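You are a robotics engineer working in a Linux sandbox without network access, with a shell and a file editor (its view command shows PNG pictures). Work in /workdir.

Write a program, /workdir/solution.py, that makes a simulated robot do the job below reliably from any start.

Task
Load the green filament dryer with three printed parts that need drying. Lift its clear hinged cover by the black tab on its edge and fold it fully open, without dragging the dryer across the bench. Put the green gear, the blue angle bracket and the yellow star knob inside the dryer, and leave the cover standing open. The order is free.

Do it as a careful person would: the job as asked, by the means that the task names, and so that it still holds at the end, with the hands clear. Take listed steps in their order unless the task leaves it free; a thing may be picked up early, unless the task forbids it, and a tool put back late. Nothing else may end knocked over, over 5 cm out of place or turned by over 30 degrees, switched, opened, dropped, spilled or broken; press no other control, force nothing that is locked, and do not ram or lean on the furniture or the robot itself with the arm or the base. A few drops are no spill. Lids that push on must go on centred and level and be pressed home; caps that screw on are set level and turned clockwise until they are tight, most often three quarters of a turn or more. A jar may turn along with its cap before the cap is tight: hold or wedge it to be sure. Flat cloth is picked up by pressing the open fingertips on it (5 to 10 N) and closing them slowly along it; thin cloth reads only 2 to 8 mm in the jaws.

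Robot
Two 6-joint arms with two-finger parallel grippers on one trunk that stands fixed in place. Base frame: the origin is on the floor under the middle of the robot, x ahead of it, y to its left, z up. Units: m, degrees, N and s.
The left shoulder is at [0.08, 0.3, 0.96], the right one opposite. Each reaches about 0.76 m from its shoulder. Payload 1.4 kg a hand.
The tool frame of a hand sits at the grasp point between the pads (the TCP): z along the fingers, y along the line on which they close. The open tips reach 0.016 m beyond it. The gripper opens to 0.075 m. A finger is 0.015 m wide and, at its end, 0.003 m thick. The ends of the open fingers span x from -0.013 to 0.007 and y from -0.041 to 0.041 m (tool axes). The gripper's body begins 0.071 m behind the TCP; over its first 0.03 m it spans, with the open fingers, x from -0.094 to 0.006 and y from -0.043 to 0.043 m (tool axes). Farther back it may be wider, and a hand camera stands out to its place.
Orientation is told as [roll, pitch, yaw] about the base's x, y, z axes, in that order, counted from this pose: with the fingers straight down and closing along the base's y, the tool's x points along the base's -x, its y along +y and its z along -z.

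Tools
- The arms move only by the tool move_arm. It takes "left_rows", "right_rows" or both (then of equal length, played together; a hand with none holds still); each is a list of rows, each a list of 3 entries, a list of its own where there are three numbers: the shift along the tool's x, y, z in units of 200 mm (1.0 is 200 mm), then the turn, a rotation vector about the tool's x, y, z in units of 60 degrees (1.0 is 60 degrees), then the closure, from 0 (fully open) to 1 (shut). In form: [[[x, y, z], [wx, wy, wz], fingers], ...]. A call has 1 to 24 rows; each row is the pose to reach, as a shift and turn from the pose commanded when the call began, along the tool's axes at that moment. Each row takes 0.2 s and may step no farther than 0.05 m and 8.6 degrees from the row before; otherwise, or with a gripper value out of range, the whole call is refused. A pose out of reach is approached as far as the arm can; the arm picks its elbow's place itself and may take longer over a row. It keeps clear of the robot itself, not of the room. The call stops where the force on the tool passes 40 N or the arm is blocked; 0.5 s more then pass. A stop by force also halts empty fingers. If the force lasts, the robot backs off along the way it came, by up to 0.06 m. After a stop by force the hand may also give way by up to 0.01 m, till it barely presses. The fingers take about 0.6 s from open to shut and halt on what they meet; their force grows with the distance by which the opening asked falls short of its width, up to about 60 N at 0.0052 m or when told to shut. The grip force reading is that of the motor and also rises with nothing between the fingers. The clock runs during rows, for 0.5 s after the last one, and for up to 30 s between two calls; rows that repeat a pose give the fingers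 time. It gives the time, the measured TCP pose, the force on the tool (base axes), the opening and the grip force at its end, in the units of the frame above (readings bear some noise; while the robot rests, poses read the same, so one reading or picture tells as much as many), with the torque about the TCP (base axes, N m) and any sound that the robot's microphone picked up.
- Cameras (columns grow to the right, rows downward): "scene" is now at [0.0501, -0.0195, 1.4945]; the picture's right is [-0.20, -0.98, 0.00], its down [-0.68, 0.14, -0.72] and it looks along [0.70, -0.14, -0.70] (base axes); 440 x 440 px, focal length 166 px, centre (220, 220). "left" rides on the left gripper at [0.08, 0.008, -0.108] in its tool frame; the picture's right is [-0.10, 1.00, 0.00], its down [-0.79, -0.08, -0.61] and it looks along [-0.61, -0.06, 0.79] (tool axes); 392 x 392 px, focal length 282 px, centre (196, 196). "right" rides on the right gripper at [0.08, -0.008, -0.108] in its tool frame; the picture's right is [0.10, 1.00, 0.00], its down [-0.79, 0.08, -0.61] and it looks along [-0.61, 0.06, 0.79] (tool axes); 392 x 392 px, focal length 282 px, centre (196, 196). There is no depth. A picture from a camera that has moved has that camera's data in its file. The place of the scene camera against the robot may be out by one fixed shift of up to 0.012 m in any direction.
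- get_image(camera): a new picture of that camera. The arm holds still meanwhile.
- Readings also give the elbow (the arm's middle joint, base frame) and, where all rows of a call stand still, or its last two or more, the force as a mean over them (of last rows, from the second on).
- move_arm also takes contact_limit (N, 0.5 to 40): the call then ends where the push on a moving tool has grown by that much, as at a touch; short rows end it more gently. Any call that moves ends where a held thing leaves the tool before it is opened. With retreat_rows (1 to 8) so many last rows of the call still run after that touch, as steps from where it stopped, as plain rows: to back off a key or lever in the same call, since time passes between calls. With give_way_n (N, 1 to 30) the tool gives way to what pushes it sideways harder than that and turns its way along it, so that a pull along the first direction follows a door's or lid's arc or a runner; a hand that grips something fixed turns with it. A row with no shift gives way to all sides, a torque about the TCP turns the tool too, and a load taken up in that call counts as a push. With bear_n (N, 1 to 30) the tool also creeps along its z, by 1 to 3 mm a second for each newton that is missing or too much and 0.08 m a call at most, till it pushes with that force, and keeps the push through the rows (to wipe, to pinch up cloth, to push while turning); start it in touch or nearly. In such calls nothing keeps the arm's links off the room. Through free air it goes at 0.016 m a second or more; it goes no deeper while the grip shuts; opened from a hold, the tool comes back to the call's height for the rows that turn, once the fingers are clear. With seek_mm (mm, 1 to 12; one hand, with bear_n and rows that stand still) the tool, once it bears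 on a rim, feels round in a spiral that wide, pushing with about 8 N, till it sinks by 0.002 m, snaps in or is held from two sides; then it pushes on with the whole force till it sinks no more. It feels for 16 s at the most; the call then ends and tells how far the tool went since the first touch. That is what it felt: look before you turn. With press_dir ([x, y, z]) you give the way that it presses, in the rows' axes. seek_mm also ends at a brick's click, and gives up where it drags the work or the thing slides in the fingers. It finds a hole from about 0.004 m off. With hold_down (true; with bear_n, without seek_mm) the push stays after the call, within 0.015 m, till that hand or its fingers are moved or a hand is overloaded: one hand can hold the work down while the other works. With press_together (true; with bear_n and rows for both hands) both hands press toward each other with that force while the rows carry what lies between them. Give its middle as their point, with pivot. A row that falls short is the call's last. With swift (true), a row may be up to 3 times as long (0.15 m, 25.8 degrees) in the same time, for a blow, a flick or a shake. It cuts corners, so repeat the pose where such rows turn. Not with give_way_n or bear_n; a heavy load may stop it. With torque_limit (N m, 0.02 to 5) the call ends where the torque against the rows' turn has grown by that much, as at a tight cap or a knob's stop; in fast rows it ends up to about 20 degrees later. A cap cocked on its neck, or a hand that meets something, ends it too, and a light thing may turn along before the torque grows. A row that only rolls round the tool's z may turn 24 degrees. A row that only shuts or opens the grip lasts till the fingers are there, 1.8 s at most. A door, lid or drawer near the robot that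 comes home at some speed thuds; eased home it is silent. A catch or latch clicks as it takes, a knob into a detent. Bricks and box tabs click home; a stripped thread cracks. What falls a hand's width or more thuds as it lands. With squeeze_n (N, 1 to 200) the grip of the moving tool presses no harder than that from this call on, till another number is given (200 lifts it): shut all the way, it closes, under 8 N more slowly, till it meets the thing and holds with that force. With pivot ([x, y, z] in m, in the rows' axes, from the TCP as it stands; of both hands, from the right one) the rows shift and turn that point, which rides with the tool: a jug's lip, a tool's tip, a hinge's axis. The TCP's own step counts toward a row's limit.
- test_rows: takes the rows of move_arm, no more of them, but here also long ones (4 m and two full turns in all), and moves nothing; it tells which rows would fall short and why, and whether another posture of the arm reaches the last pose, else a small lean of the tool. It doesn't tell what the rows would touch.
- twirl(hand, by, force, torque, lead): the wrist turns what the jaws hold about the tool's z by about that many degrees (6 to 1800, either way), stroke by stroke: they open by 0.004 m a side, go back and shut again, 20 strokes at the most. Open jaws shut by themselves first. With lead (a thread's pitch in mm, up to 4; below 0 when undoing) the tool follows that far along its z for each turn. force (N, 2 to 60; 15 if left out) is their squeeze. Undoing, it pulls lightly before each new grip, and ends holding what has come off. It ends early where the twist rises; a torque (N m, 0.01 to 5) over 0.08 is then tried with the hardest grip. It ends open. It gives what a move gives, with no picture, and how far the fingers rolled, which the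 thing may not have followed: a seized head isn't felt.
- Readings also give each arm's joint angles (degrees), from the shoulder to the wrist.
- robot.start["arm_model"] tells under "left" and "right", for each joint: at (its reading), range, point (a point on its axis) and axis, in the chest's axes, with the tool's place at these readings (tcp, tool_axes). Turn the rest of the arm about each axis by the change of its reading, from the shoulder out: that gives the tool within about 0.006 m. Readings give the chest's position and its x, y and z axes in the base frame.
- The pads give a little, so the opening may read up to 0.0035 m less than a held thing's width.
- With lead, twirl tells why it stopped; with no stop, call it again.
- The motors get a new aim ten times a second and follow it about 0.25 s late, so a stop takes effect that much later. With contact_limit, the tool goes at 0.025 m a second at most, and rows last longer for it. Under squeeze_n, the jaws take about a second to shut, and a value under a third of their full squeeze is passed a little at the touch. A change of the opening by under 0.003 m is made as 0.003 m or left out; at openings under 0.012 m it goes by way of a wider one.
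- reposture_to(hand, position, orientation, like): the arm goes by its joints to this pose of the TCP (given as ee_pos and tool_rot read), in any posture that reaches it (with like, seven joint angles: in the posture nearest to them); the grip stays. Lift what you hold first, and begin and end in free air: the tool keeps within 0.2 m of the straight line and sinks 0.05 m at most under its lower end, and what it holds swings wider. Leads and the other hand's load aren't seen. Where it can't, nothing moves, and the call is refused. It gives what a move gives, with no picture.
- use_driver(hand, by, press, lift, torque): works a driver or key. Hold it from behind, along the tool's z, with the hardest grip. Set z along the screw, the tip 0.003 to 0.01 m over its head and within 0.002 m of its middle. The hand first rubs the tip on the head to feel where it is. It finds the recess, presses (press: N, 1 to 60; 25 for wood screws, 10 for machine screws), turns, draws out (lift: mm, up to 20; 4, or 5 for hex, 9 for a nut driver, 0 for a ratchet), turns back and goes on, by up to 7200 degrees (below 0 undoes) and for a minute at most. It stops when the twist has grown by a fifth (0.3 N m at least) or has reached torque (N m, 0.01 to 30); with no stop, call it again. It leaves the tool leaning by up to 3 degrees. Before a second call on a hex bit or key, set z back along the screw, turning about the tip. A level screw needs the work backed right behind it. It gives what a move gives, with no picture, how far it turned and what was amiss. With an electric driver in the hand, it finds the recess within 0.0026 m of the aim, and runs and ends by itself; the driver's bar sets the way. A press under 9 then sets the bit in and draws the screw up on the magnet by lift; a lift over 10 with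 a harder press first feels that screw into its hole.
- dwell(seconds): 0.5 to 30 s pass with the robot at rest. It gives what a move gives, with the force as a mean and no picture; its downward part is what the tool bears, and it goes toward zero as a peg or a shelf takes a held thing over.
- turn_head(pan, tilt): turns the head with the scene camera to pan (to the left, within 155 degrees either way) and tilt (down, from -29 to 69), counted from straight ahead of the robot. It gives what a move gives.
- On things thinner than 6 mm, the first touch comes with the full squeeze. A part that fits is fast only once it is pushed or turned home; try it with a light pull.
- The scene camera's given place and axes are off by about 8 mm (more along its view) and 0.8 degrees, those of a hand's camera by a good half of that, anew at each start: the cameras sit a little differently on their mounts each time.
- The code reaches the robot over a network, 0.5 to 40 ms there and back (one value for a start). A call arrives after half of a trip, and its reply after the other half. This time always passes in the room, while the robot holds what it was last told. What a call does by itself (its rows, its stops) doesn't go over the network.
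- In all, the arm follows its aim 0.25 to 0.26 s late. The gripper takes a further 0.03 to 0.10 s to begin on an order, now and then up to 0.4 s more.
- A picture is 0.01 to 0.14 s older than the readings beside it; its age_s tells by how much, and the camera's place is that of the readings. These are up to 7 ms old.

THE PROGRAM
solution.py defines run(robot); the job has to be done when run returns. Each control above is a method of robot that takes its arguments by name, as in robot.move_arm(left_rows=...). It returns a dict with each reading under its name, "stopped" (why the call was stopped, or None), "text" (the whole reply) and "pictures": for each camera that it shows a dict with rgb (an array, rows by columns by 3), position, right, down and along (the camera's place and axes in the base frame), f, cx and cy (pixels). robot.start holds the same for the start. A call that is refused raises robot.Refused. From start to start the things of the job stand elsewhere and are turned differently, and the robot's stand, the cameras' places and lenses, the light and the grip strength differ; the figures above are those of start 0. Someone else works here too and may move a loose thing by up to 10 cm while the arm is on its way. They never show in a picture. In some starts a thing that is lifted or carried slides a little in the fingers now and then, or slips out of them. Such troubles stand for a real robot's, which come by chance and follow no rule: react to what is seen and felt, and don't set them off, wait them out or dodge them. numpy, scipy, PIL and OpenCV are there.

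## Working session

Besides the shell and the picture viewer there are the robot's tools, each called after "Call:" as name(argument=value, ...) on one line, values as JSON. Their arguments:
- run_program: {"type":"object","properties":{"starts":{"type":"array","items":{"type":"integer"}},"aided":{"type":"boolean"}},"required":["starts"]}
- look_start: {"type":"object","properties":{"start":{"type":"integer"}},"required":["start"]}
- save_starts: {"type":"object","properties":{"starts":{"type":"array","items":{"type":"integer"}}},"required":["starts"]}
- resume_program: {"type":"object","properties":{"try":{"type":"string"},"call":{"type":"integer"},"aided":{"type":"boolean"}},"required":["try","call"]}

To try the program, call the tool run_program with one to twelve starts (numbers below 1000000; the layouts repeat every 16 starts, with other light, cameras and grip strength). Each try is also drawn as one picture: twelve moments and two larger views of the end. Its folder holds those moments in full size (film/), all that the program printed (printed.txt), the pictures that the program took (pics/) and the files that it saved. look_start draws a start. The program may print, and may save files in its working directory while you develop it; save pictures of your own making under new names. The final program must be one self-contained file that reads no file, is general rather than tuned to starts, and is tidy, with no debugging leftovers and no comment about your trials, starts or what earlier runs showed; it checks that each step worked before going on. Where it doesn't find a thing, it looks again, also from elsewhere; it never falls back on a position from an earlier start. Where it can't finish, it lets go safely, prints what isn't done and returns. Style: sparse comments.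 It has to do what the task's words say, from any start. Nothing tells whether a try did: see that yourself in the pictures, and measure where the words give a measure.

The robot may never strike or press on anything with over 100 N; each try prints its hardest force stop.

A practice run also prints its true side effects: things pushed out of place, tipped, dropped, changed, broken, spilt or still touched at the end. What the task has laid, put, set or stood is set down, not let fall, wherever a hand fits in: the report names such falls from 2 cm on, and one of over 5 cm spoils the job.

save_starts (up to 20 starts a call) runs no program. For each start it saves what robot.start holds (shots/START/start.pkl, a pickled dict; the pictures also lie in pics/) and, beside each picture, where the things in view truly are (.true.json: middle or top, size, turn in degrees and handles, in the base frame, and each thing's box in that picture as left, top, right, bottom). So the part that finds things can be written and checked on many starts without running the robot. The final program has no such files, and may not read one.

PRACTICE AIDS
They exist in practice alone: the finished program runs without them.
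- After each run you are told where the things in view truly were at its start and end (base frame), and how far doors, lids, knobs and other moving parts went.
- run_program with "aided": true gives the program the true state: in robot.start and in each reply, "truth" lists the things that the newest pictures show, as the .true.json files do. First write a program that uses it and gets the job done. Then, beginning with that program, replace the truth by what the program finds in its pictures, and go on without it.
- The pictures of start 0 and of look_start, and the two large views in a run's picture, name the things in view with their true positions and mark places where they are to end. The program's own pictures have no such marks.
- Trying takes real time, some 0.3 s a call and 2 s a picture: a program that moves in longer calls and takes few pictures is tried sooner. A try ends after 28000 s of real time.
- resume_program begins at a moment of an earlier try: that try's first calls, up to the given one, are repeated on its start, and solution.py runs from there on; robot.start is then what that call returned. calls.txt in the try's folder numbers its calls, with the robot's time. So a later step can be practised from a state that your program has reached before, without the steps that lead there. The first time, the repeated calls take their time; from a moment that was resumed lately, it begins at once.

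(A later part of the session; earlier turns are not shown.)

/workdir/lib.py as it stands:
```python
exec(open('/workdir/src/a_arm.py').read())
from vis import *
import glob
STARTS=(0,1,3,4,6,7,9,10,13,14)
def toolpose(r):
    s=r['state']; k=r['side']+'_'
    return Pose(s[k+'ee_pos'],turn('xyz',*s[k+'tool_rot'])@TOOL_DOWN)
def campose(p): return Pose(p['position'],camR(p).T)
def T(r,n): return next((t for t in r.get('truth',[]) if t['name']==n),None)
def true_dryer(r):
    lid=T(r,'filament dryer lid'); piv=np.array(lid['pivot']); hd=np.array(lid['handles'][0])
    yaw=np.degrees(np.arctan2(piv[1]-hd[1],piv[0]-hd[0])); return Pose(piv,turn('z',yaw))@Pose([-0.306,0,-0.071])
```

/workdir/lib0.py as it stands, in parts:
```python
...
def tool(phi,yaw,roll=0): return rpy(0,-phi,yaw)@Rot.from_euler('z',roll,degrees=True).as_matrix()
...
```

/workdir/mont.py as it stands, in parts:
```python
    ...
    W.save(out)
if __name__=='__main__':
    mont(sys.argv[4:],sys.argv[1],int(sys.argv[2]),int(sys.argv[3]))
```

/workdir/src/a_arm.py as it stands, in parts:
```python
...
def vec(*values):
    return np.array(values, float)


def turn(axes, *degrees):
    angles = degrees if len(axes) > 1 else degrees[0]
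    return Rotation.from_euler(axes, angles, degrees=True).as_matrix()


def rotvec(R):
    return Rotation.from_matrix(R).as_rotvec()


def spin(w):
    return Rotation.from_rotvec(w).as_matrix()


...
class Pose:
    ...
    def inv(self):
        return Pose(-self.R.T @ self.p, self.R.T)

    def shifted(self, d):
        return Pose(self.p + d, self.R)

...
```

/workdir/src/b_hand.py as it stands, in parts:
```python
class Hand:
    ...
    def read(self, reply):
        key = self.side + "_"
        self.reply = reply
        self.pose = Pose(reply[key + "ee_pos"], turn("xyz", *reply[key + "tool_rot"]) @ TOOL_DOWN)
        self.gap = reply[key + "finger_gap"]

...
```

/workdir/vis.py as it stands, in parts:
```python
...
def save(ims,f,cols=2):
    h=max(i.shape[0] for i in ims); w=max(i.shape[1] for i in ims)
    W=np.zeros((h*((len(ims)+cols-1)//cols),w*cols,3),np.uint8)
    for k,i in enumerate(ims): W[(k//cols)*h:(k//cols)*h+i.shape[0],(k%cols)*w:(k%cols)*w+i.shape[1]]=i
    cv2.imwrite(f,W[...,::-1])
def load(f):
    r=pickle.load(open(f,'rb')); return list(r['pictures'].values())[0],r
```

View /workdir/pics/m.png

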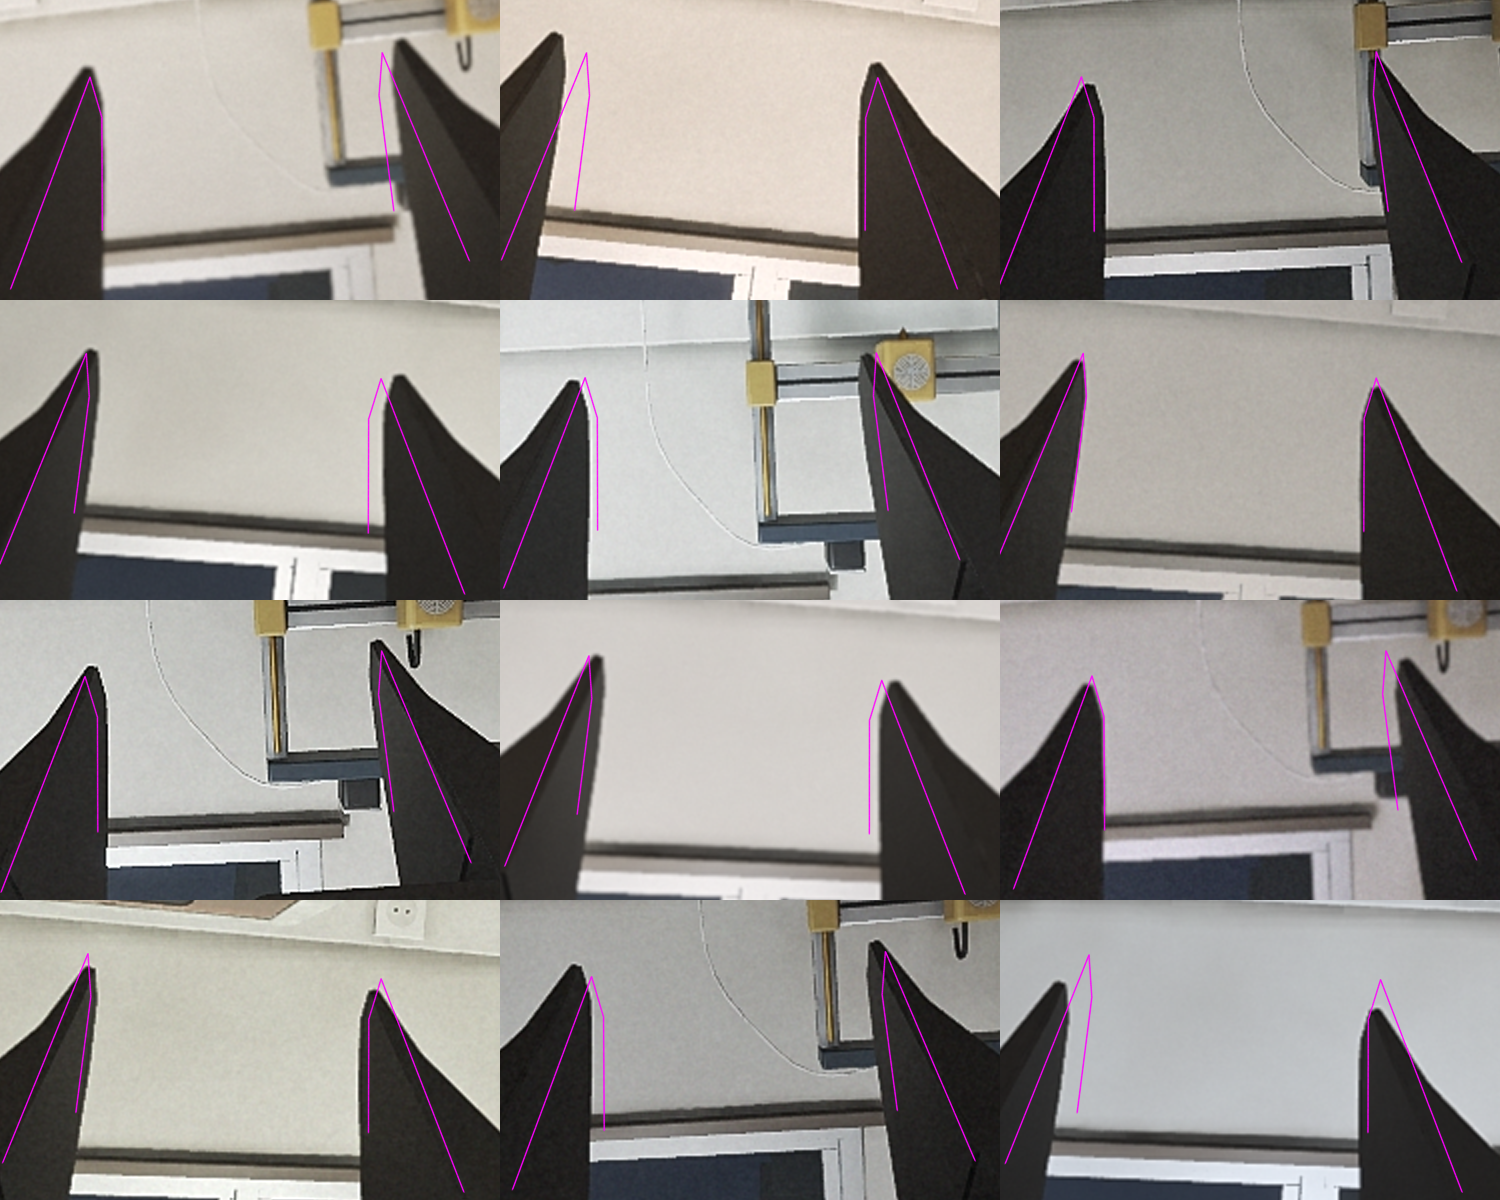

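```bash
cd /workdir && cat > m1.py <<'E'
from lib import *
ims=[]
for s,n in ((4,'left_d0'),(4,'left_d2'),(4,'left_d4'),(7,'right_d1')):
    p,r=load(f'runs/009_start{s}/{n}.pkl'); ims.append(cv2.resize(p['rgb'][:240],None,fx=2,fy=2,interpolation=cv2.INTER_CUBIC))
for s,n in ((4,'left_bracket'),(4,'left_knob'),(4,'right_gear'),(7,'left_bracket')):
    p,r=load(f'runs/009_start{s}/{n}.pkl'); ims.append(cv2.resize(p['rgb'][:160],None,fx=2,fy=2,interpolation=cv2.INTER_CUBIC))
save(ims[:4],'pics/m.png',2); save(ims[4:],'pics/m2.png',2)
E
python3 m1.py
```

```text
(no output)
```

View /workdir/pics/m.png

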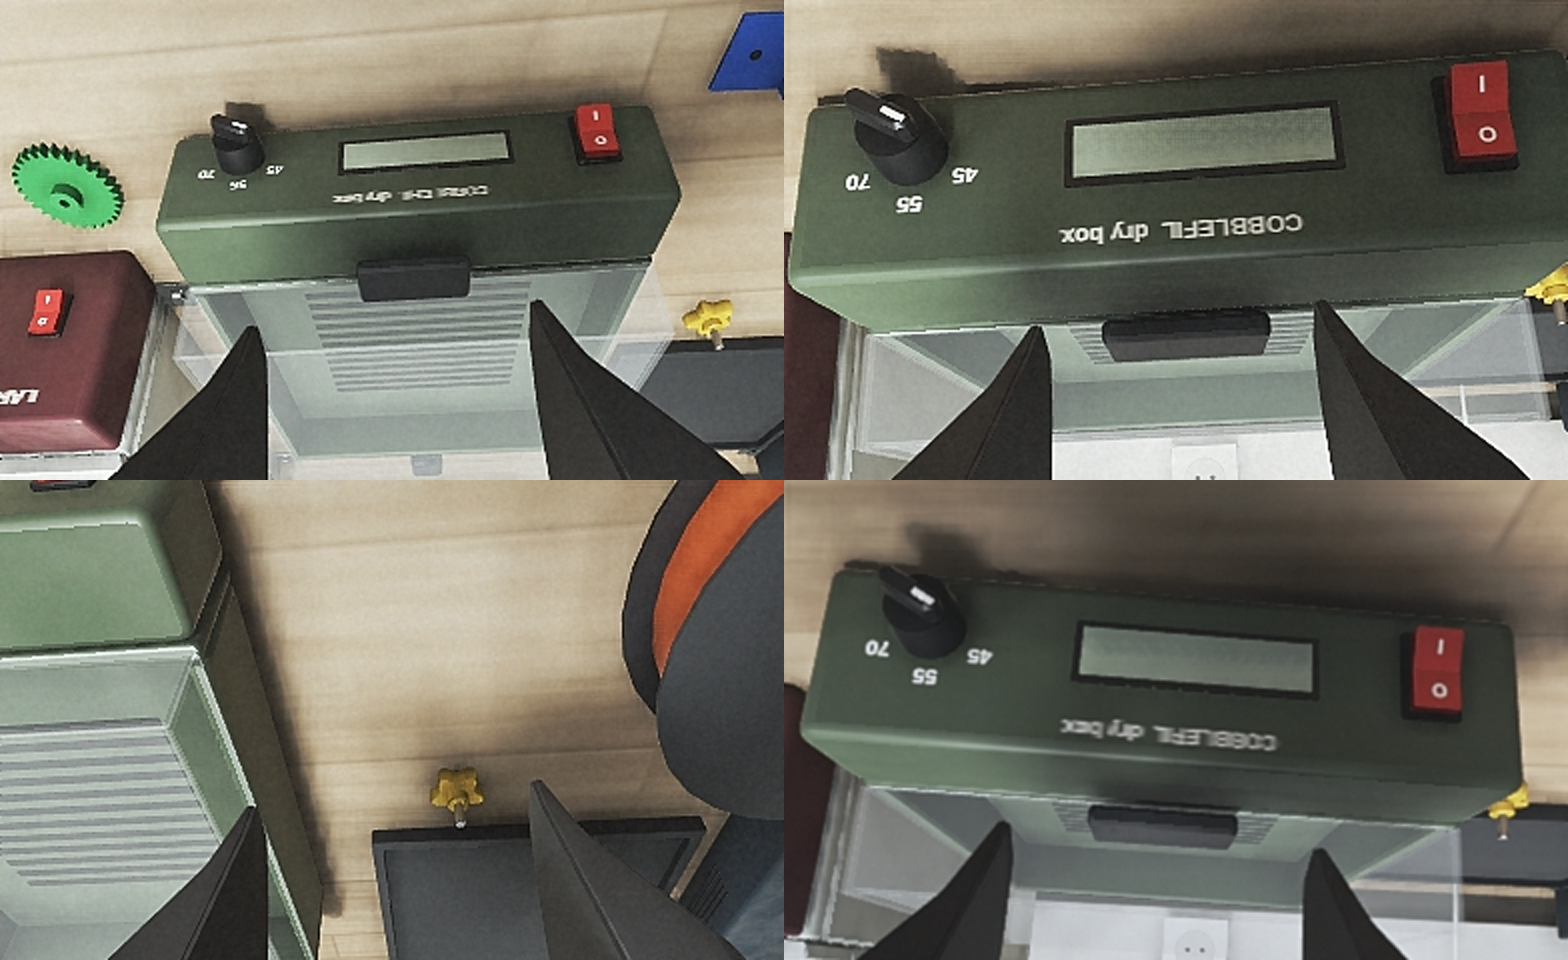

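View /workdir/pics/m2.png

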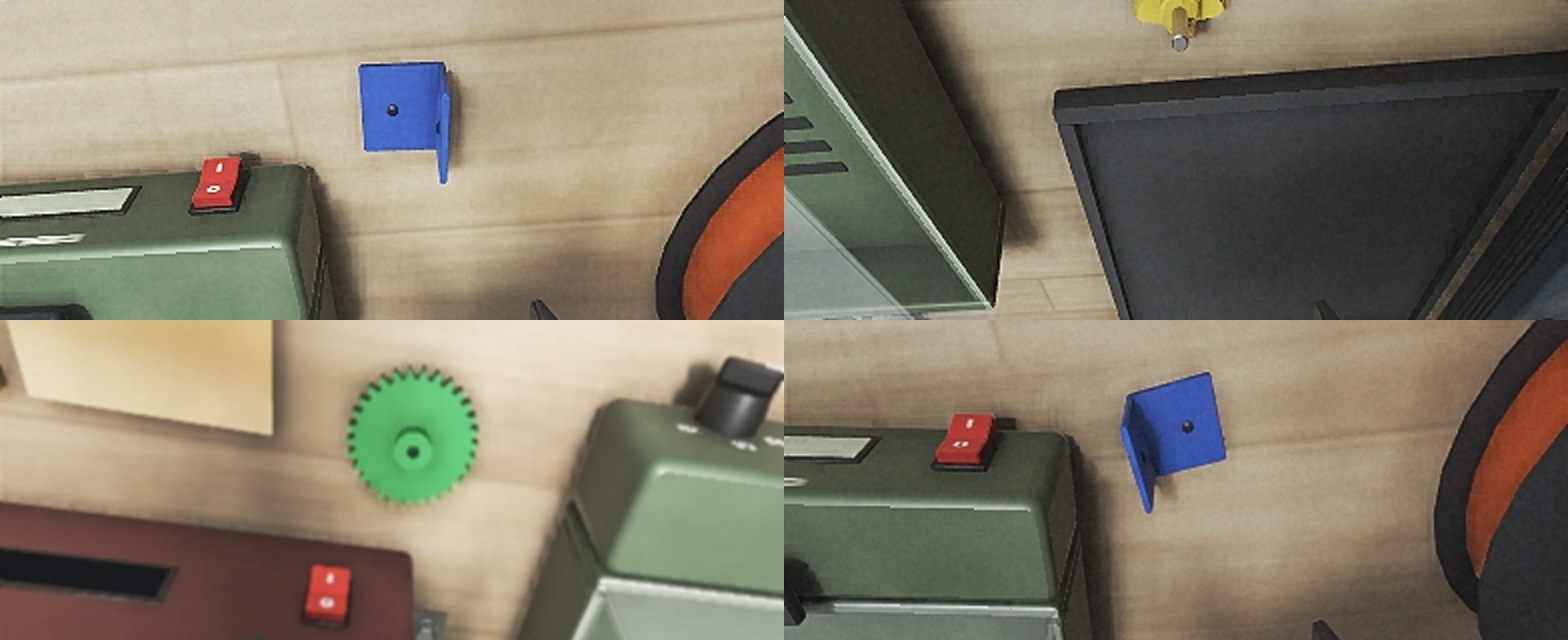

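```bash
cd /workdir && cat > src/c_sight.py <<'E'


def block(low, high, bevel=0.0):
    """Corners of a box given in mm, with rounded edges."""
    corners = np.array(np.meshgrid(*zip(low, high))).reshape(3, -1).T
    out = np.sign(corners - corners.mean(0))
    bulges = [vec(*d) / np.linalg.norm(d) for d in np.ndindex(2, 2, 2) if any(d)]
    return np.unique(np.concatenate([corners + bevel * out * (d - 1) for d in bulges]), axis=0) / 1000


def drum(radius, low, high, x=0.0, y=0.0):
    """Rims of an upright cylinder given in mm."""
    a = np.radians(np.arange(0, 360, 15))
    return np.concatenate([np.c_[x + radius * np.cos(a), y + radius * np.sin(a), z + 0 * a] for z in (low, high)]) / 1000


def sample(image, pixels):
    u, v = pixels.reshape(-1, pixels.shape[-2], 2).astype(np.float32).transpose(2, 0, 1)
    return cv2.remap(image, u, v, cv2.INTER_LINEAR, borderMode=cv2.BORDER_REPLICATE).reshape(pixels.shape[:-1])


class View:
    """A picture with its camera, and layers in which a thing stands out by about 1."""

    def __init__(self, picture):
        axes = np.array([picture["right"], picture["down"], picture["along"]]).T
        self.pose = Pose(picture["position"], spin(rotvec(axes)))
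        self.f, self.centre = picture["f"], vec(picture["cx"], picture["cy"]) - 0.5
        self.rgb = picture["rgb"]
        r, g, b = cv2.GaussianBlur(self.rgb.astype(np.float32), (0, 0), 0.7).transpose(2, 0, 1)
        level = np.maximum(np.maximum(r, g), b) + 20
        self.layers = {
            "light": 2 * np.log(r + g + b + 45),
            "dark": -2 * np.log(r + g + b + 45),
            "olive": np.clip((g - r) / level, -0.1, 0.25) * 6,
            "red": np.clip((r - g) / level, 0, 1) * 2,
            "green": (g - np.maximum(r, b)) / level * 2.5,
            "blue": (b - np.maximum(r, g)) / level * 2,
            "yellow": (np.minimum(r, g) - b - np.abs(r - g) / 2) / level * 2.5,
        }
        self.free = np.pad(np.ones(np.array(r.shape) - 4, np.float32), 2)

    def project(self, points):
        local = (points - self.pose.p) @ self.pose.R
        return self.centre + self.f * local[..., :2] / np.maximum(local[..., 2:], 0.01)

    def at_height(self, pixel, z):
        ray = self.pose.R @ np.append((pixel - self.centre) / self.f, 1)
        return self.pose.p + ray * (z - self.pose.p[2]) / min(ray[2], -1e-3)

    def mask(self, pieces, grow=0):
        mask = np.zeros(self.free.shape, np.uint8)
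        for piece in pieces:
            hull = cv2.convexHull(np.round(self.project(piece) * 8).astype(np.int32))
            cv2.fillConvexPoly(mask, hull, 1, shift=3)
        return cv2.dilate(mask, np.ones((2 * grow + 1,) * 2, np.uint8)) > 0

    def outline(self, pieces, pose, count):
        """Points on the outline of a set of convex pieces, with the outward directions in the picture."""
        hulls = []
        for piece in pieces:
            pixels = self.project(pose(piece))
            order = cv2.convexHull(pixels.astype(np.float32), returnPoints=False)[:, 0]
            side = np.roll(pixels[order], -1, 0) - pixels[order]
            length = np.linalg.norm(side, axis=1) + 1e-9
            hulls.append((piece[order], pixels[order], length, side[:, ::-1] * (1, -1) / length[:, None]))
        step = sum(hull[2].sum() for hull in hulls) / count
        points, normals = [], []
        for hull in hulls:
            corners, _, length, normal = hull
            along = np.interp(np.arange(step / 2, length.sum(), step), np.r_[0, length.cumsum()], range(len(length) + 1))
            k, share = along.astype(int), along[:, None] % 1
            point = corners[k] * (1 - share) + np.roll(corners, -1, 0)[k] * share
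            beyond = self.project(pose(point)) + normal[k]
            keep = np.ones(len(k), bool)
            for other in hulls:
                if other is not hull:
                    keep &= ((beyond[:, None] - other[1]) * other[3]).sum(2).max(1) > 0
            points.append(point[keep])
            normals.append(normal[k][keep])
        return np.concatenate(points), np.concatenate(normals)

    def contrast(self, layer, pixels, normals, width):
        """How much the layer drops outward across each outline point."""
        inner, outer = pixels - width * normals, pixels + width * normals
        drop = sample(self.layers[layer], inner) - sample(self.layers[layer], outer)
        return drop * sample(self.free, inner) * sample(self.free, outer)

    def search(self, marks, pose, spread):
        """The pose within the spread (m and radians) whose outlines fit best, by narrowing random draws."""
        draw = np.random.default_rng(0)
        mean, root = np.zeros(6), np.eye(6)
        for share in (1.0, 1.0, 0.7, 0.7, 0.5, 0.35, 0.25, 0.2):
            x = mean + draw.standard_normal((1500, 6)) @ root.T
            turns, score = spin(x[:, 3:] * spread[3:]) @ pose.R, -0.002 * (x * x).sum(1)
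            for layer, pieces, count in marks:
                points, normals = self.outline(pieces, nudged(pose, mean * spread), count / 2)
                pixels = self.project(points @ turns.transpose(0, 2, 1) + (pose.p + x[:, :3] * spread[:3])[:, None])
                width = max(1.2, share * np.clip(pixels[0].std(0).max() / 2, 2, 8))
                drops = np.clip(self.contrast(layer, pixels, normals, width), -0.3, 1)
                score += 2 * drops.sum(1) / sum(mark[2] for mark in marks)
            best = x[np.argsort(-score)[:30]]
            mean = np.average(best, 0, 1 / np.arange(2, 32))
            root = np.linalg.cholesky(1.5 * (best - mean).T @ (best - mean) / 30 + 0.05 * root @ root.T)
        return nudged(pose, mean * spread)

    def edges(self, marks, pose, reach):
        """Outline points with their outward directions, the edge found near each, and its clearness."""
        found = []
        offsets = np.arange(-reach, reach + 0.1, 0.25)[:, None]
        for layer, pieces, count in marks:
            points, normals = self.outline(pieces, pose, count)
            pixels = self.project(pose(points))
            drop = self.contrast(layer, pixels + offsets[..., None] * normals, normals, 1.2)
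            peak = (drop * (1 - 0.5 * (offsets / reach) ** 2)).argmax(0)
            top = np.maximum(drop[peak, range(len(peak))], 1e-6)
            near = np.maximum(drop - 0.7 * top, 0) * (np.abs(offsets - offsets[peak, 0]) < 2) + 1e-9
            edge = pixels + normals * np.average(offsets + 0 * near, 0, near)[:, None]
            found.append((points, normals, edge, np.clip(top * 4 - 0.3, 0, 1), sample(self.free, pixels)))
        return [np.concatenate(column) for column in zip(*found)]

    def fit(self, marks, guess, shift, tilt=0.0, heading=0.0, start=None):
        """The pose near the guess that lays the marks' outlines on the picture, and the share that fits."""
        spread = np.r_[np.ones(3) * shift, np.radians([tilt, tilt, heading])] + 1e-7
        pose = start or self.search(marks, guess, spread)
        for reach in (5, 4, 3, 2.5, 2.5, 2.5):
            points, normals, edge, clear, seen = self.edges(marks, pose, reach)
            for _ in range(2):
                trials = [nudged(pose, d) for d in np.r_[[np.zeros(6)], 1e-5 * np.eye(6)]]
                miss = np.array([((self.project(t(points)) - edge) * normals).sum(1) for t in trials])
                slope = (miss[1:] - miss[0]) * 1e5 * spread[:, None]
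                weight = 0.3 * clear / (1 + (3 * miss[0] / reach) ** 2) ** 2
                off = np.r_[pose.p - guess.p, rotvec(pose.R @ guess.R.T)] / spread
                step = np.linalg.solve(slope * weight @ slope.T + np.eye(6), slope * weight @ miss[0] + off)
                pose = nudged(pose, -step * spread)
        return pose, (clear * (np.abs(miss[0]) < 1.2)).sum() / max(seen.sum(), 0.5 * len(seen))


def nudged(pose, x):
    return Pose(pose.p + x[:3], spin(x[3:]) @ pose.R)
E
cat >> lib.py <<'E'
exec(open('/workdir/src/c_sight.py').read())
def overlay(v,marks,pose,k=2,im=None,reach=2.5):
    if im is None: im=cv2.resize(v.rgb,None,fx=k,fy=k,interpolation=cv2.INTER_CUBIC)
    P,n,e,c,seen=v.edges(marks,pose,reach); px=v.project(pose(P))
    for a,b,w,s,nn in zip(px,e,c,seen,n):
        if s<0.5: continue
        ok=w>0.5 and abs((a-b)@nn)<1.2
        cv2.circle(im,tuple(np.int32(((a+.5)*k-.5)*16)),14,(255,0,255) if ok else (0,255,255),-1,cv2.LINE_AA,4)
    return im
E
cat > cal_f.py <<'E'
from lib import *
from scipy.optimize import least_squares
NOM={s:Pose([0.08,g*0.008,-0.108],turn('xyz',-37.77,0,90+g*5.6)) for s,g in(('left',1),('right',-1))}
def fingers(q,gap=75):
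    secs=[(16,q[0],-7,q[1]),(8,q[7],q[2],q[3]),(-8,q[7],q[4],q[5]),(-25,q[7],q[8],q[6]),(-40,q[7],q[9],q[10])]
    out=[]
    for g in(1,-1):
        rings=[np.array([[x1,g*gap/2,z],[x0,g*gap/2,z],[x1,g*(gap/2+t),z],[x0,g*(gap/2+3),z]])/1000 for z,x1,x0,t in secs]
        out+=[np.r_[a,b] for a,b in zip(rings,rings[1:])]
    return out
q=np.array([6,3,-13,5,-26,9,15,6,-48,-80,22.])
V=[]
for s in STARTS:
  for side in('left','right'):
    fs=glob.glob(f'runs/009_start{s}/{side}_*.pkl'); p,r=load(fs[0]); p=dict(p)
    p['rgb']=np.max([load(f)[0]['rgb'] for f in fs if 'wall' in f or 'd0' in f or 'd1' in f],0)
    v=View(p); v.pose=NOM[side]; v.free[262:]=0; V.append([v,None,s,side])
for it in range(4):
    E=[]
    for w in V:
        m=[('dark',fingers(q),300)]
        w[1],sc=w[0].fit(m,Pose([0,0,0]),0.005,0.5,0.5,start=w[1])
        if it==3: print(w[2],w[3],(w[1].p*1000).round(1),np.degrees(rotvec(w[1].R)).round(2),round(sc,2))
        E.append(w[0].edges(m,w[1],5))
    mean=np.mean([w[1].p for w in V],0); print('mean',mean*1000)
    def res(x):
        out=[]
        for w,(P,n,e,c,seen) in zip(V,E):
            v=w[0]; pose=w[1].shifted(-mean*0.7); e=e[c>0.5]; D=[]
            for pc in fingers(x):
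                h=cv2.convexHull(v.project(pose(pc)).astype(np.float32))[:,0].astype(float); sd=np.roll(h,-1,0)-h; nn=sd[:,::-1]*(1,-1)/(np.linalg.norm(sd,axis=1)[:,None]+1e-9)
                D.append(((e[:,None]-h)*nn).sum(2).max(1))
            out.append(np.min(D,0))
        return np.r_[np.concatenate(out),(x-q)*0.5]
    sol=least_squares(res,q,loss='soft_l1',diff_step=0.02,max_nfev=8); q=sol.x; print(q.round(1),np.abs(sol.fun).mean())
save([overlay(w[0],[('dark',fingers(q),300)],w[1])[260:560,30:780] for w in V[:6]],'pics/m.png',2)
E
time python3 cal_f.py
```

```text
mean [-2.2311 -1.1453 -2.3423]
[  5.8   2.6 -14.8   5.3 -24.6   8.4  15.4   3.7 -35.1 -79.9  22.3] 1.4193149561554153
mean [-0.6692 -1.1643 -0.7762]
[  5.1   2.1 -14.1   5.4 -25.    8.1  15.2   3.3 -33.9 -79.7  22.1] 1.399357081124532
mean [-0.213  -1.1585 -0.3391]
[  4.6   2.8 -14.1   5.5 -24.9   8.5  15.7   2.8 -34.4 -79.7  22.5] 1.393996186750122
0 left [ 5.4  3.5 -3.2] [ 0.04  0.11 -0.08] 0.95
0 right [ 7.8 -4.7 -4.1] [-0.15  0.17  0.16] 0.94
1 left [-4.7 -0.3  5.8] [ 0.22  0.2  -0.21] 0.95
1 right [ 3.6  3.3 -2.3] [ 0.31 -0.12 -0.21] 0.96
3 left [-1.3 -3.3  3.3] [ 0.1  -0.04 -0.06] 0.95
3 right [-1.9 -1.1 -0.6] [ 0.04 -0.01 -0.01] 0.97
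4 left [-1.3  0.6  9.6] [ 0.02  0.15 -0.08] 0.9
4 right [-0.5  3.8  0.3] [ 0.28  0.1  -0.16] 0.97
6 left [ 2.5  3.5 -7.2] [-0.25  0.23  0.09] 0.97
6 right [-6.6  0.7  5.1] [ 0.22  0.08 -0.07] 0.97
7 left [ 2.8 -1.7  2.9] [-0.27  0.16  0.18] 0.9
7 right [-2.3 -3.2 -9.9] [0.14 0.05 0.  ] 0.86
9 left [-5.6 -0.6  4. ] [-0.11  0.15  0.01] 0.96
9 right [ 1.7 -3.2 -5.4] [0.01 0.04 0.02] 0.97
10 left [ 4.9 -1.2  0.1] [ 0.04  0.12 -0.08] 0.93
10 right [-3.2 -5.2  3.2] [ 0.16  0.14 -0.05] 0.95
13 left [-5.4 -5.7 -4.7] [-0.13  0.16  0.07] 0.93
13 right [ 5.2 -4.7 -2.2] [-0.04  0.15  0.03] 0.95
14 left [-6.  -2.4  4.7] [-0.08  0.1  -0.01] 0.95
14 right [ 2.6 -1.5 -1.9] [ 0.1   0.24 -0.04] 0.96
mean [-0.1131 -1.1753 -0.1259]
[  4.4   3.1 -14.2   5.4 -25.    8.5  15.8   2.6 -34.6 -79.6  22.5] 1.401788237398724
real	0m9.712s
user	0m10.537s
sys	0m1.035s
```

View /workdir/pics/m.png

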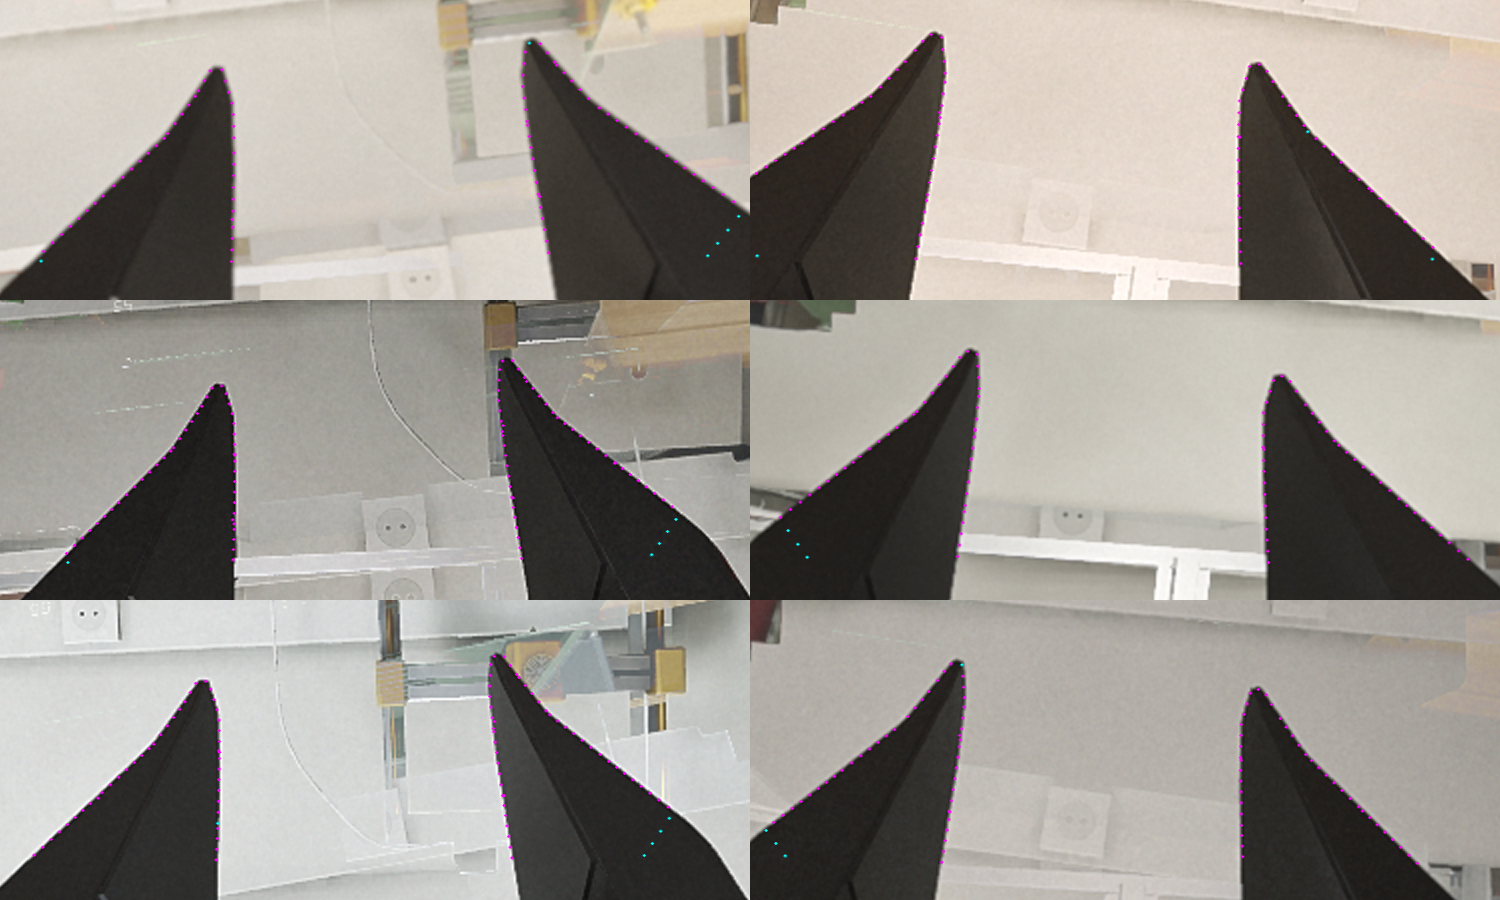

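```bash
cd /workdir && sed -i 's/secs=\[(16,q\[0\],-7/secs=[(16,5.5,-7/; s/shifted(-mean\*0.7)/shifted(0*mean)/; s/v.free\[262:\]=0/v.free[250:]=0/' cal_f.py && python3 cal_f.py | tail -2 && cat > cal_d.py <<'E'
from lib import *
from scipy.optimize import least_squares
NOM={s:Pose([0.08,g*0.008,-0.108],turn('xyz',-37.77,0,90+g*5.6)) for s,g in(('left',1),('right',-1))}
def fingers(gap=75):
    secs=[(16,5.5,-7,3),(8,5,-14,5),(-8,5,-25,8.5),(-25,5,-42,15.3),(-40,5,-80,22),(-62,6,-94,23)]
    out=[]
    for g in(1,-1):
        rings=[np.array([[x1,g*gap/2,z],[x0,g*gap/2,z],[x1,g*(gap/2+t),z],[x0,g*(gap/2+3),z]])/1000 for z,x1,x0,t in secs]
        out+=[np.r_[a,b] for a,b in zip(rings,rings[1:])]
    return out
def mounts():
    M={}
    for s in STARTS:
      for side in('left','right'):
        fs=glob.glob(f'runs/009_start{s}/{side}_*.pkl'); p,r=load(fs[0]); p=dict(p)
        p['rgb']=np.max([load(f)[0]['rgb'] for f in fs if 'wall' in f or 'd0' in f or 'd1' in f],0)
        v=View(p); v.pose=NOM[side]; v.free[250:]=0
        M[s,side]=v.fit([('dark',fingers(),400)],Pose([0,0,0]),0.005,0.5,0.5)[0]
    return M
def handview(s,side,n,M):
    p,r=load(f'runs/009_start{s}/{side}_{n}.pkl'); v=View(p); tool=v.pose@NOM[side].inv()
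    v.pose=tool@M[s,side].inv()@NOM[side]; v.free[v.mask([tool(f) for f in fingers()],3)]=0; v.free[290:]=0
    return v,tool
def model(q):
    return [('olive',[block((0,-125,q[0]),(44,125,70),q[1]),block((44,-125,q[0]),(306,125,70),3)],200),
            ('light',[block((-1,q[2],q[4]),(-1,q[3],q[5]))],80),
            ('red',[block((q[6],q[7],q[9]),(q[11],q[8],q[10]))],40),
            ('dark',[block((q[12],-28,q[14]),(q[13],28,q[15]),2)],80),
            ('dark',[block((60,-q[16],30),(q[17],q[16],30))],0)][:4]
q=np.array([2,7,-35,35,22,38,-8,83,97,21,43,-3,16,44,80,88,70,250.])
if __name__=='__main__':
    M=mounts(); V=[]
    for s in STARTS:
        D=true_dryer(load(f'runs/009_start{s}/scene.pkl')[1])
        for side in('left','right'):
            for n in('d0','d1','d2'):
                try: v,tool=handview(s,side,n,M)
                except FileNotFoundError: continue
                V.append([v,None,s,side,n,D,tool])
    for it in range(6):
        E=[]
        for w in V:
            w[1],sc=w[0].fit(model(q),w[5],0.01,2,2,start=w[1] if it not in(3,) else None); w.append(sc)
            E.append([w[0].edges([m],w[1],5 if it<3 else 3) for m in model(q)])
        def res(x):
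            out=[]; ms=model(x)
            for w,EE in list(zip(V,E)):
              for m,(P,n,e,c,seen) in zip(ms,EE):
                v=w[0]; e=e[c>0.5]; D=[]
                for pc in m[1]:
                    h=cv2.convexHull(v.project(w[1](pc)).astype(np.float32))[:,0].astype(float); sd=np.roll(h,-1,0)-h; nn=sd[:,::-1]*(1,-1)/(np.linalg.norm(sd,axis=1)[:,None]+1e-9)
                    D.append(((e[:,None]-h)*nn).sum(2).max(1))
                out.append(np.min(D,0))
            return np.r_[np.concatenate(out),(x-q)*0.5]
        sol=least_squares(lambda x:res(x-100),q+100,loss='cauchy',diff_step=0.002,max_nfev=6); q=sol.x-100; print(q.round(1).tolist(),np.median(np.abs(sol.fun)),np.mean([w[-1] for w in V]))
    for w in V:
        t=w[6].p; e=w[5](w[1].inv()(t))-t
        print(*w[2:5],(e*1000).round(1),np.degrees(rotvec(w[5].R@w[1].R.T)).round(1),round(w[-1],2))
    save([overlay(w[0],model(q),w[1])[:460] for w in V[2:50:9]],'pics/m.png',2)
E
time python3 cal_d.py
```

```text
mean [-2.5548 -1.164  -1.1626]
[  6.    4.1 -11.7   4.7 -23.4   7.5  14.7   6.5 -30.4 -80.   21.1] 0.35673755913307864
[2.5, 6.6, -33.1, 39.8, 20.6, 39.0, -11.6, 81.5, 97.3, 19.0, 45.4, -5.1, 18.3, 43.9, 79.2, 88.0, 70.0, 250.0] 0.6404177833317029 0.5152051
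[2.9, 5.9, -32.8, 42.6, 20.5, 39.1, -9.0, 82.9, 98.2, 14.8, 44.8, -2.3, 18.6, 43.8, 79.2, 87.8, 70.0, 250.0] 0.2565309868808521 0.7381333
[2.9, 5.7, -32.8, 60.8, 20.5, 39.1, -9.3, 83.1, 98.3, 15.1, 44.7, -2.0, 18.8, 43.9, 79.1, 87.6, 70.0, 250.0] 0.21326685215873598 0.782845
[2.9, 5.5, -32.7, 60.8, 20.4, 39.1, -9.1, 83.3, 98.5, 14.9, 44.6, -1.8, 19.1, 44.3, 79.0, 87.4, 70.0, 250.0] 0.2060432327577778 0.7654118
[2.9, 5.5, -32.7, 60.8, 20.4, 39.2, -9.1, 83.3, 98.5, 15.0, 44.7, -1.8, 19.3, 44.6, 78.9, 87.2, 70.0, 250.0] 0.2014589715087558 0.7710093
[2.8, 5.5, -32.7, 60.8, 20.4, 39.2, -9.1, 83.3, 98.5, 15.0, 44.7, -1.8, 19.4, 44.8, 78.9, 87.1, 70.0, 250.0] 0.1986348953065642 0.7742756
0 left d0 [-2.7  5.6  2.2] [ 3.  -0.1 -2.5] 0.68
0 left d1 [-3.2  6.5 -2.3] [ 3.8 -0.8 -2. ] 0.67
0 left d2 [-4.7  5.2 -1.3] [ 3.8 -1.  -2.2] 0.71
0 right d0 [-3.1 -4.5  1.2] [-2.6  0.3  3.1] 0.7
0 right d1 [-3.1 -4.  -1.5] [-3.5 -0.   2.5] 0.7
0 right d2 [-3.9 -3.4 -1.5] [-3.6  0.1  2.7] 0.8
1 left d0 [-6.4  5.  -1.1] [ 1.6  1.4 -0.8] 0.8
1 left d1 [-6.4  5.5 -4.9] [ 2.   1.2 -0.7] 0.75
1 left d2 [-6.6  4.4 -4.1] [ 1.7  1.5 -1. ] 0.75
1 right d1 [-7.3 -2.4 -3.5] [-1.6 -0.   1.2] 0.69
1 right d2 [-7.6 -0.6 -2.4] [-1.7  0.1  1.3] 0.78
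3 left d1 [ 4.  17.  -6.8] [ 5.3 -0.5  0.3] 0.76
3 left d2 [ 3.7 14.3 -6.8] [5.4 0.7 0.7] 0.8
3 right d0 [-4.2 -7.3  0.1] [-3.3  0.1  1.3] 0.74
3 right d1 [-4.4 -8.  -2.6] [-3.7 -0.3  1. ] 0.82
3 right d2 [-5.5 -6.3 -2.9] [-3.7 -0.4  1. ] 0.79
4 left d0 [-9.  -0.9  1.5] [-1.2  0.3  1.2] 0.8
4 left d1 [-9.7  0.7 -1.7] [-1.4  0.1  1. ] 0.74
4 left d2 [-9.9 -0.3 -0.8] [-1.4  0.2  0.7] 0.72
4 right d0 [-4.  -8.8  0.1] [-2.6  1.1  1.7] 0.73
4 right d1 [-4.6 -9.8 -4.8] [-3.3 -0.1  1.5] 0.72
4 right d2 [-5.3 -8.  -3.8] [-3.2  0.4  1.8] 0.79
6 left d0 [-4.3  4.6  0.4] [ 1.1 -0.6  0. ] 0.77
6 left d1 [-4.4  5.5 -2.1] [ 1.3 -0.9  0.1] 0.82
6 left d2 [-5.3  3.9 -2.2] [ 1.2 -1.2 -0. ] 0.78
6 right d0 [ -2.  -18.6  -3.8] [-4.4  4.   3.9] 0.79
6 right d1 [ -1.  -18.7 -10.1] [-5.6  3.3  3.7] 0.75
6 right d2 [ -1.8 -15.7  -9.8] [-5.4  3.8  4.1] 0.86
7 left d0 [-7.1  2.6  0.5] [-0.2  0.7 -0.7] 0.79
7 left d1 [-6.6  4.  -1.9] [ 0.   0.9 -0.9] 0.75
7 left d2 [-7.   2.7 -1.6] [ 0.1  0.6 -1. ] 0.83
7 right d0 [-1.8  2.2 -0.5] [-0.3 -1.5 -1.9] 0.8
7 right d1 [ 0.4  0.6 -1.3] [ 0.2 -1.5 -1.8] 0.83
7 right d2 [-0.9  1.7 -0.5] [ 0.1 -1.4 -1.7] 0.82
9 left d0 [-5.5  7.5  0.9] [0.7 0.5 3.3] 0.82
9 left d1 [-5.8  8.3 -2.3] [-0.1  0.3  2.9] 0.83
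9 left d2 [-7.1  6.4 -1.9] [-0.2  0.6  2.6] 0.81
9 right d1 [-4.3 -3.1  0.1] [-0.3 -0.3 -0.3] 0.74
9 right d2 [-4.8 -1.5  0.4] [-0.4  0.1 -0.1] 0.79
10 left d0 [-7.1 -8.7  4. ] [-0.3 -2.2  0.1] 0.77
10 left d1 [-8.4 -7.1  3.4] [-0.4 -2.1  0.3] 0.73
10 left d2 [-8.4 -7.   4.2] [-0.3 -2.2 -0. ] 0.8
10 right d0 [-11.    9.8   7.3] [ 1.8 -2.6  0.3] 0.79
10 right d1 [-12.    8.1   6.5] [ 1.7 -2.5  0.2] 0.79
10 right d2 [-12.    8.1   7.3] [ 1.6 -2.6  0.5] 0.83
13 left d0 [-6.7 -4.9  4.4] [-0.1 -1.7  1.4] 0.78
13 left d1 [-7.3 -5.3  2.1] [-0.2 -2.2  1.4] 0.82
13 left d2 [-7.8 -6.1  3.4] [-0.3 -2.2  1.1] 0.8
13 right d0 [-8.   2.8  3.5] [-0.5 -2.2  0.4] 0.76
13 right d1 [-7.7  1.6  2.4] [-0.4 -2.3  0. ] 0.74
13 right d2 [-8.7  1.9  2.6] [-0.5 -2.6  0.3] 0.81
14 left d0 [-7.1 -0.2  6.3] [-0.6 -1.3  1.1] 0.78
14 left d1 [-7.9  0.4  4.3] [-0.8 -1.2  0.9] 0.73
14 left d2 [-8.6 -0.4  4.8] [-0.8 -1.2  0.7] 0.81
real	0m50.416s
user	0m50.786s
sys	0m2.408s
```

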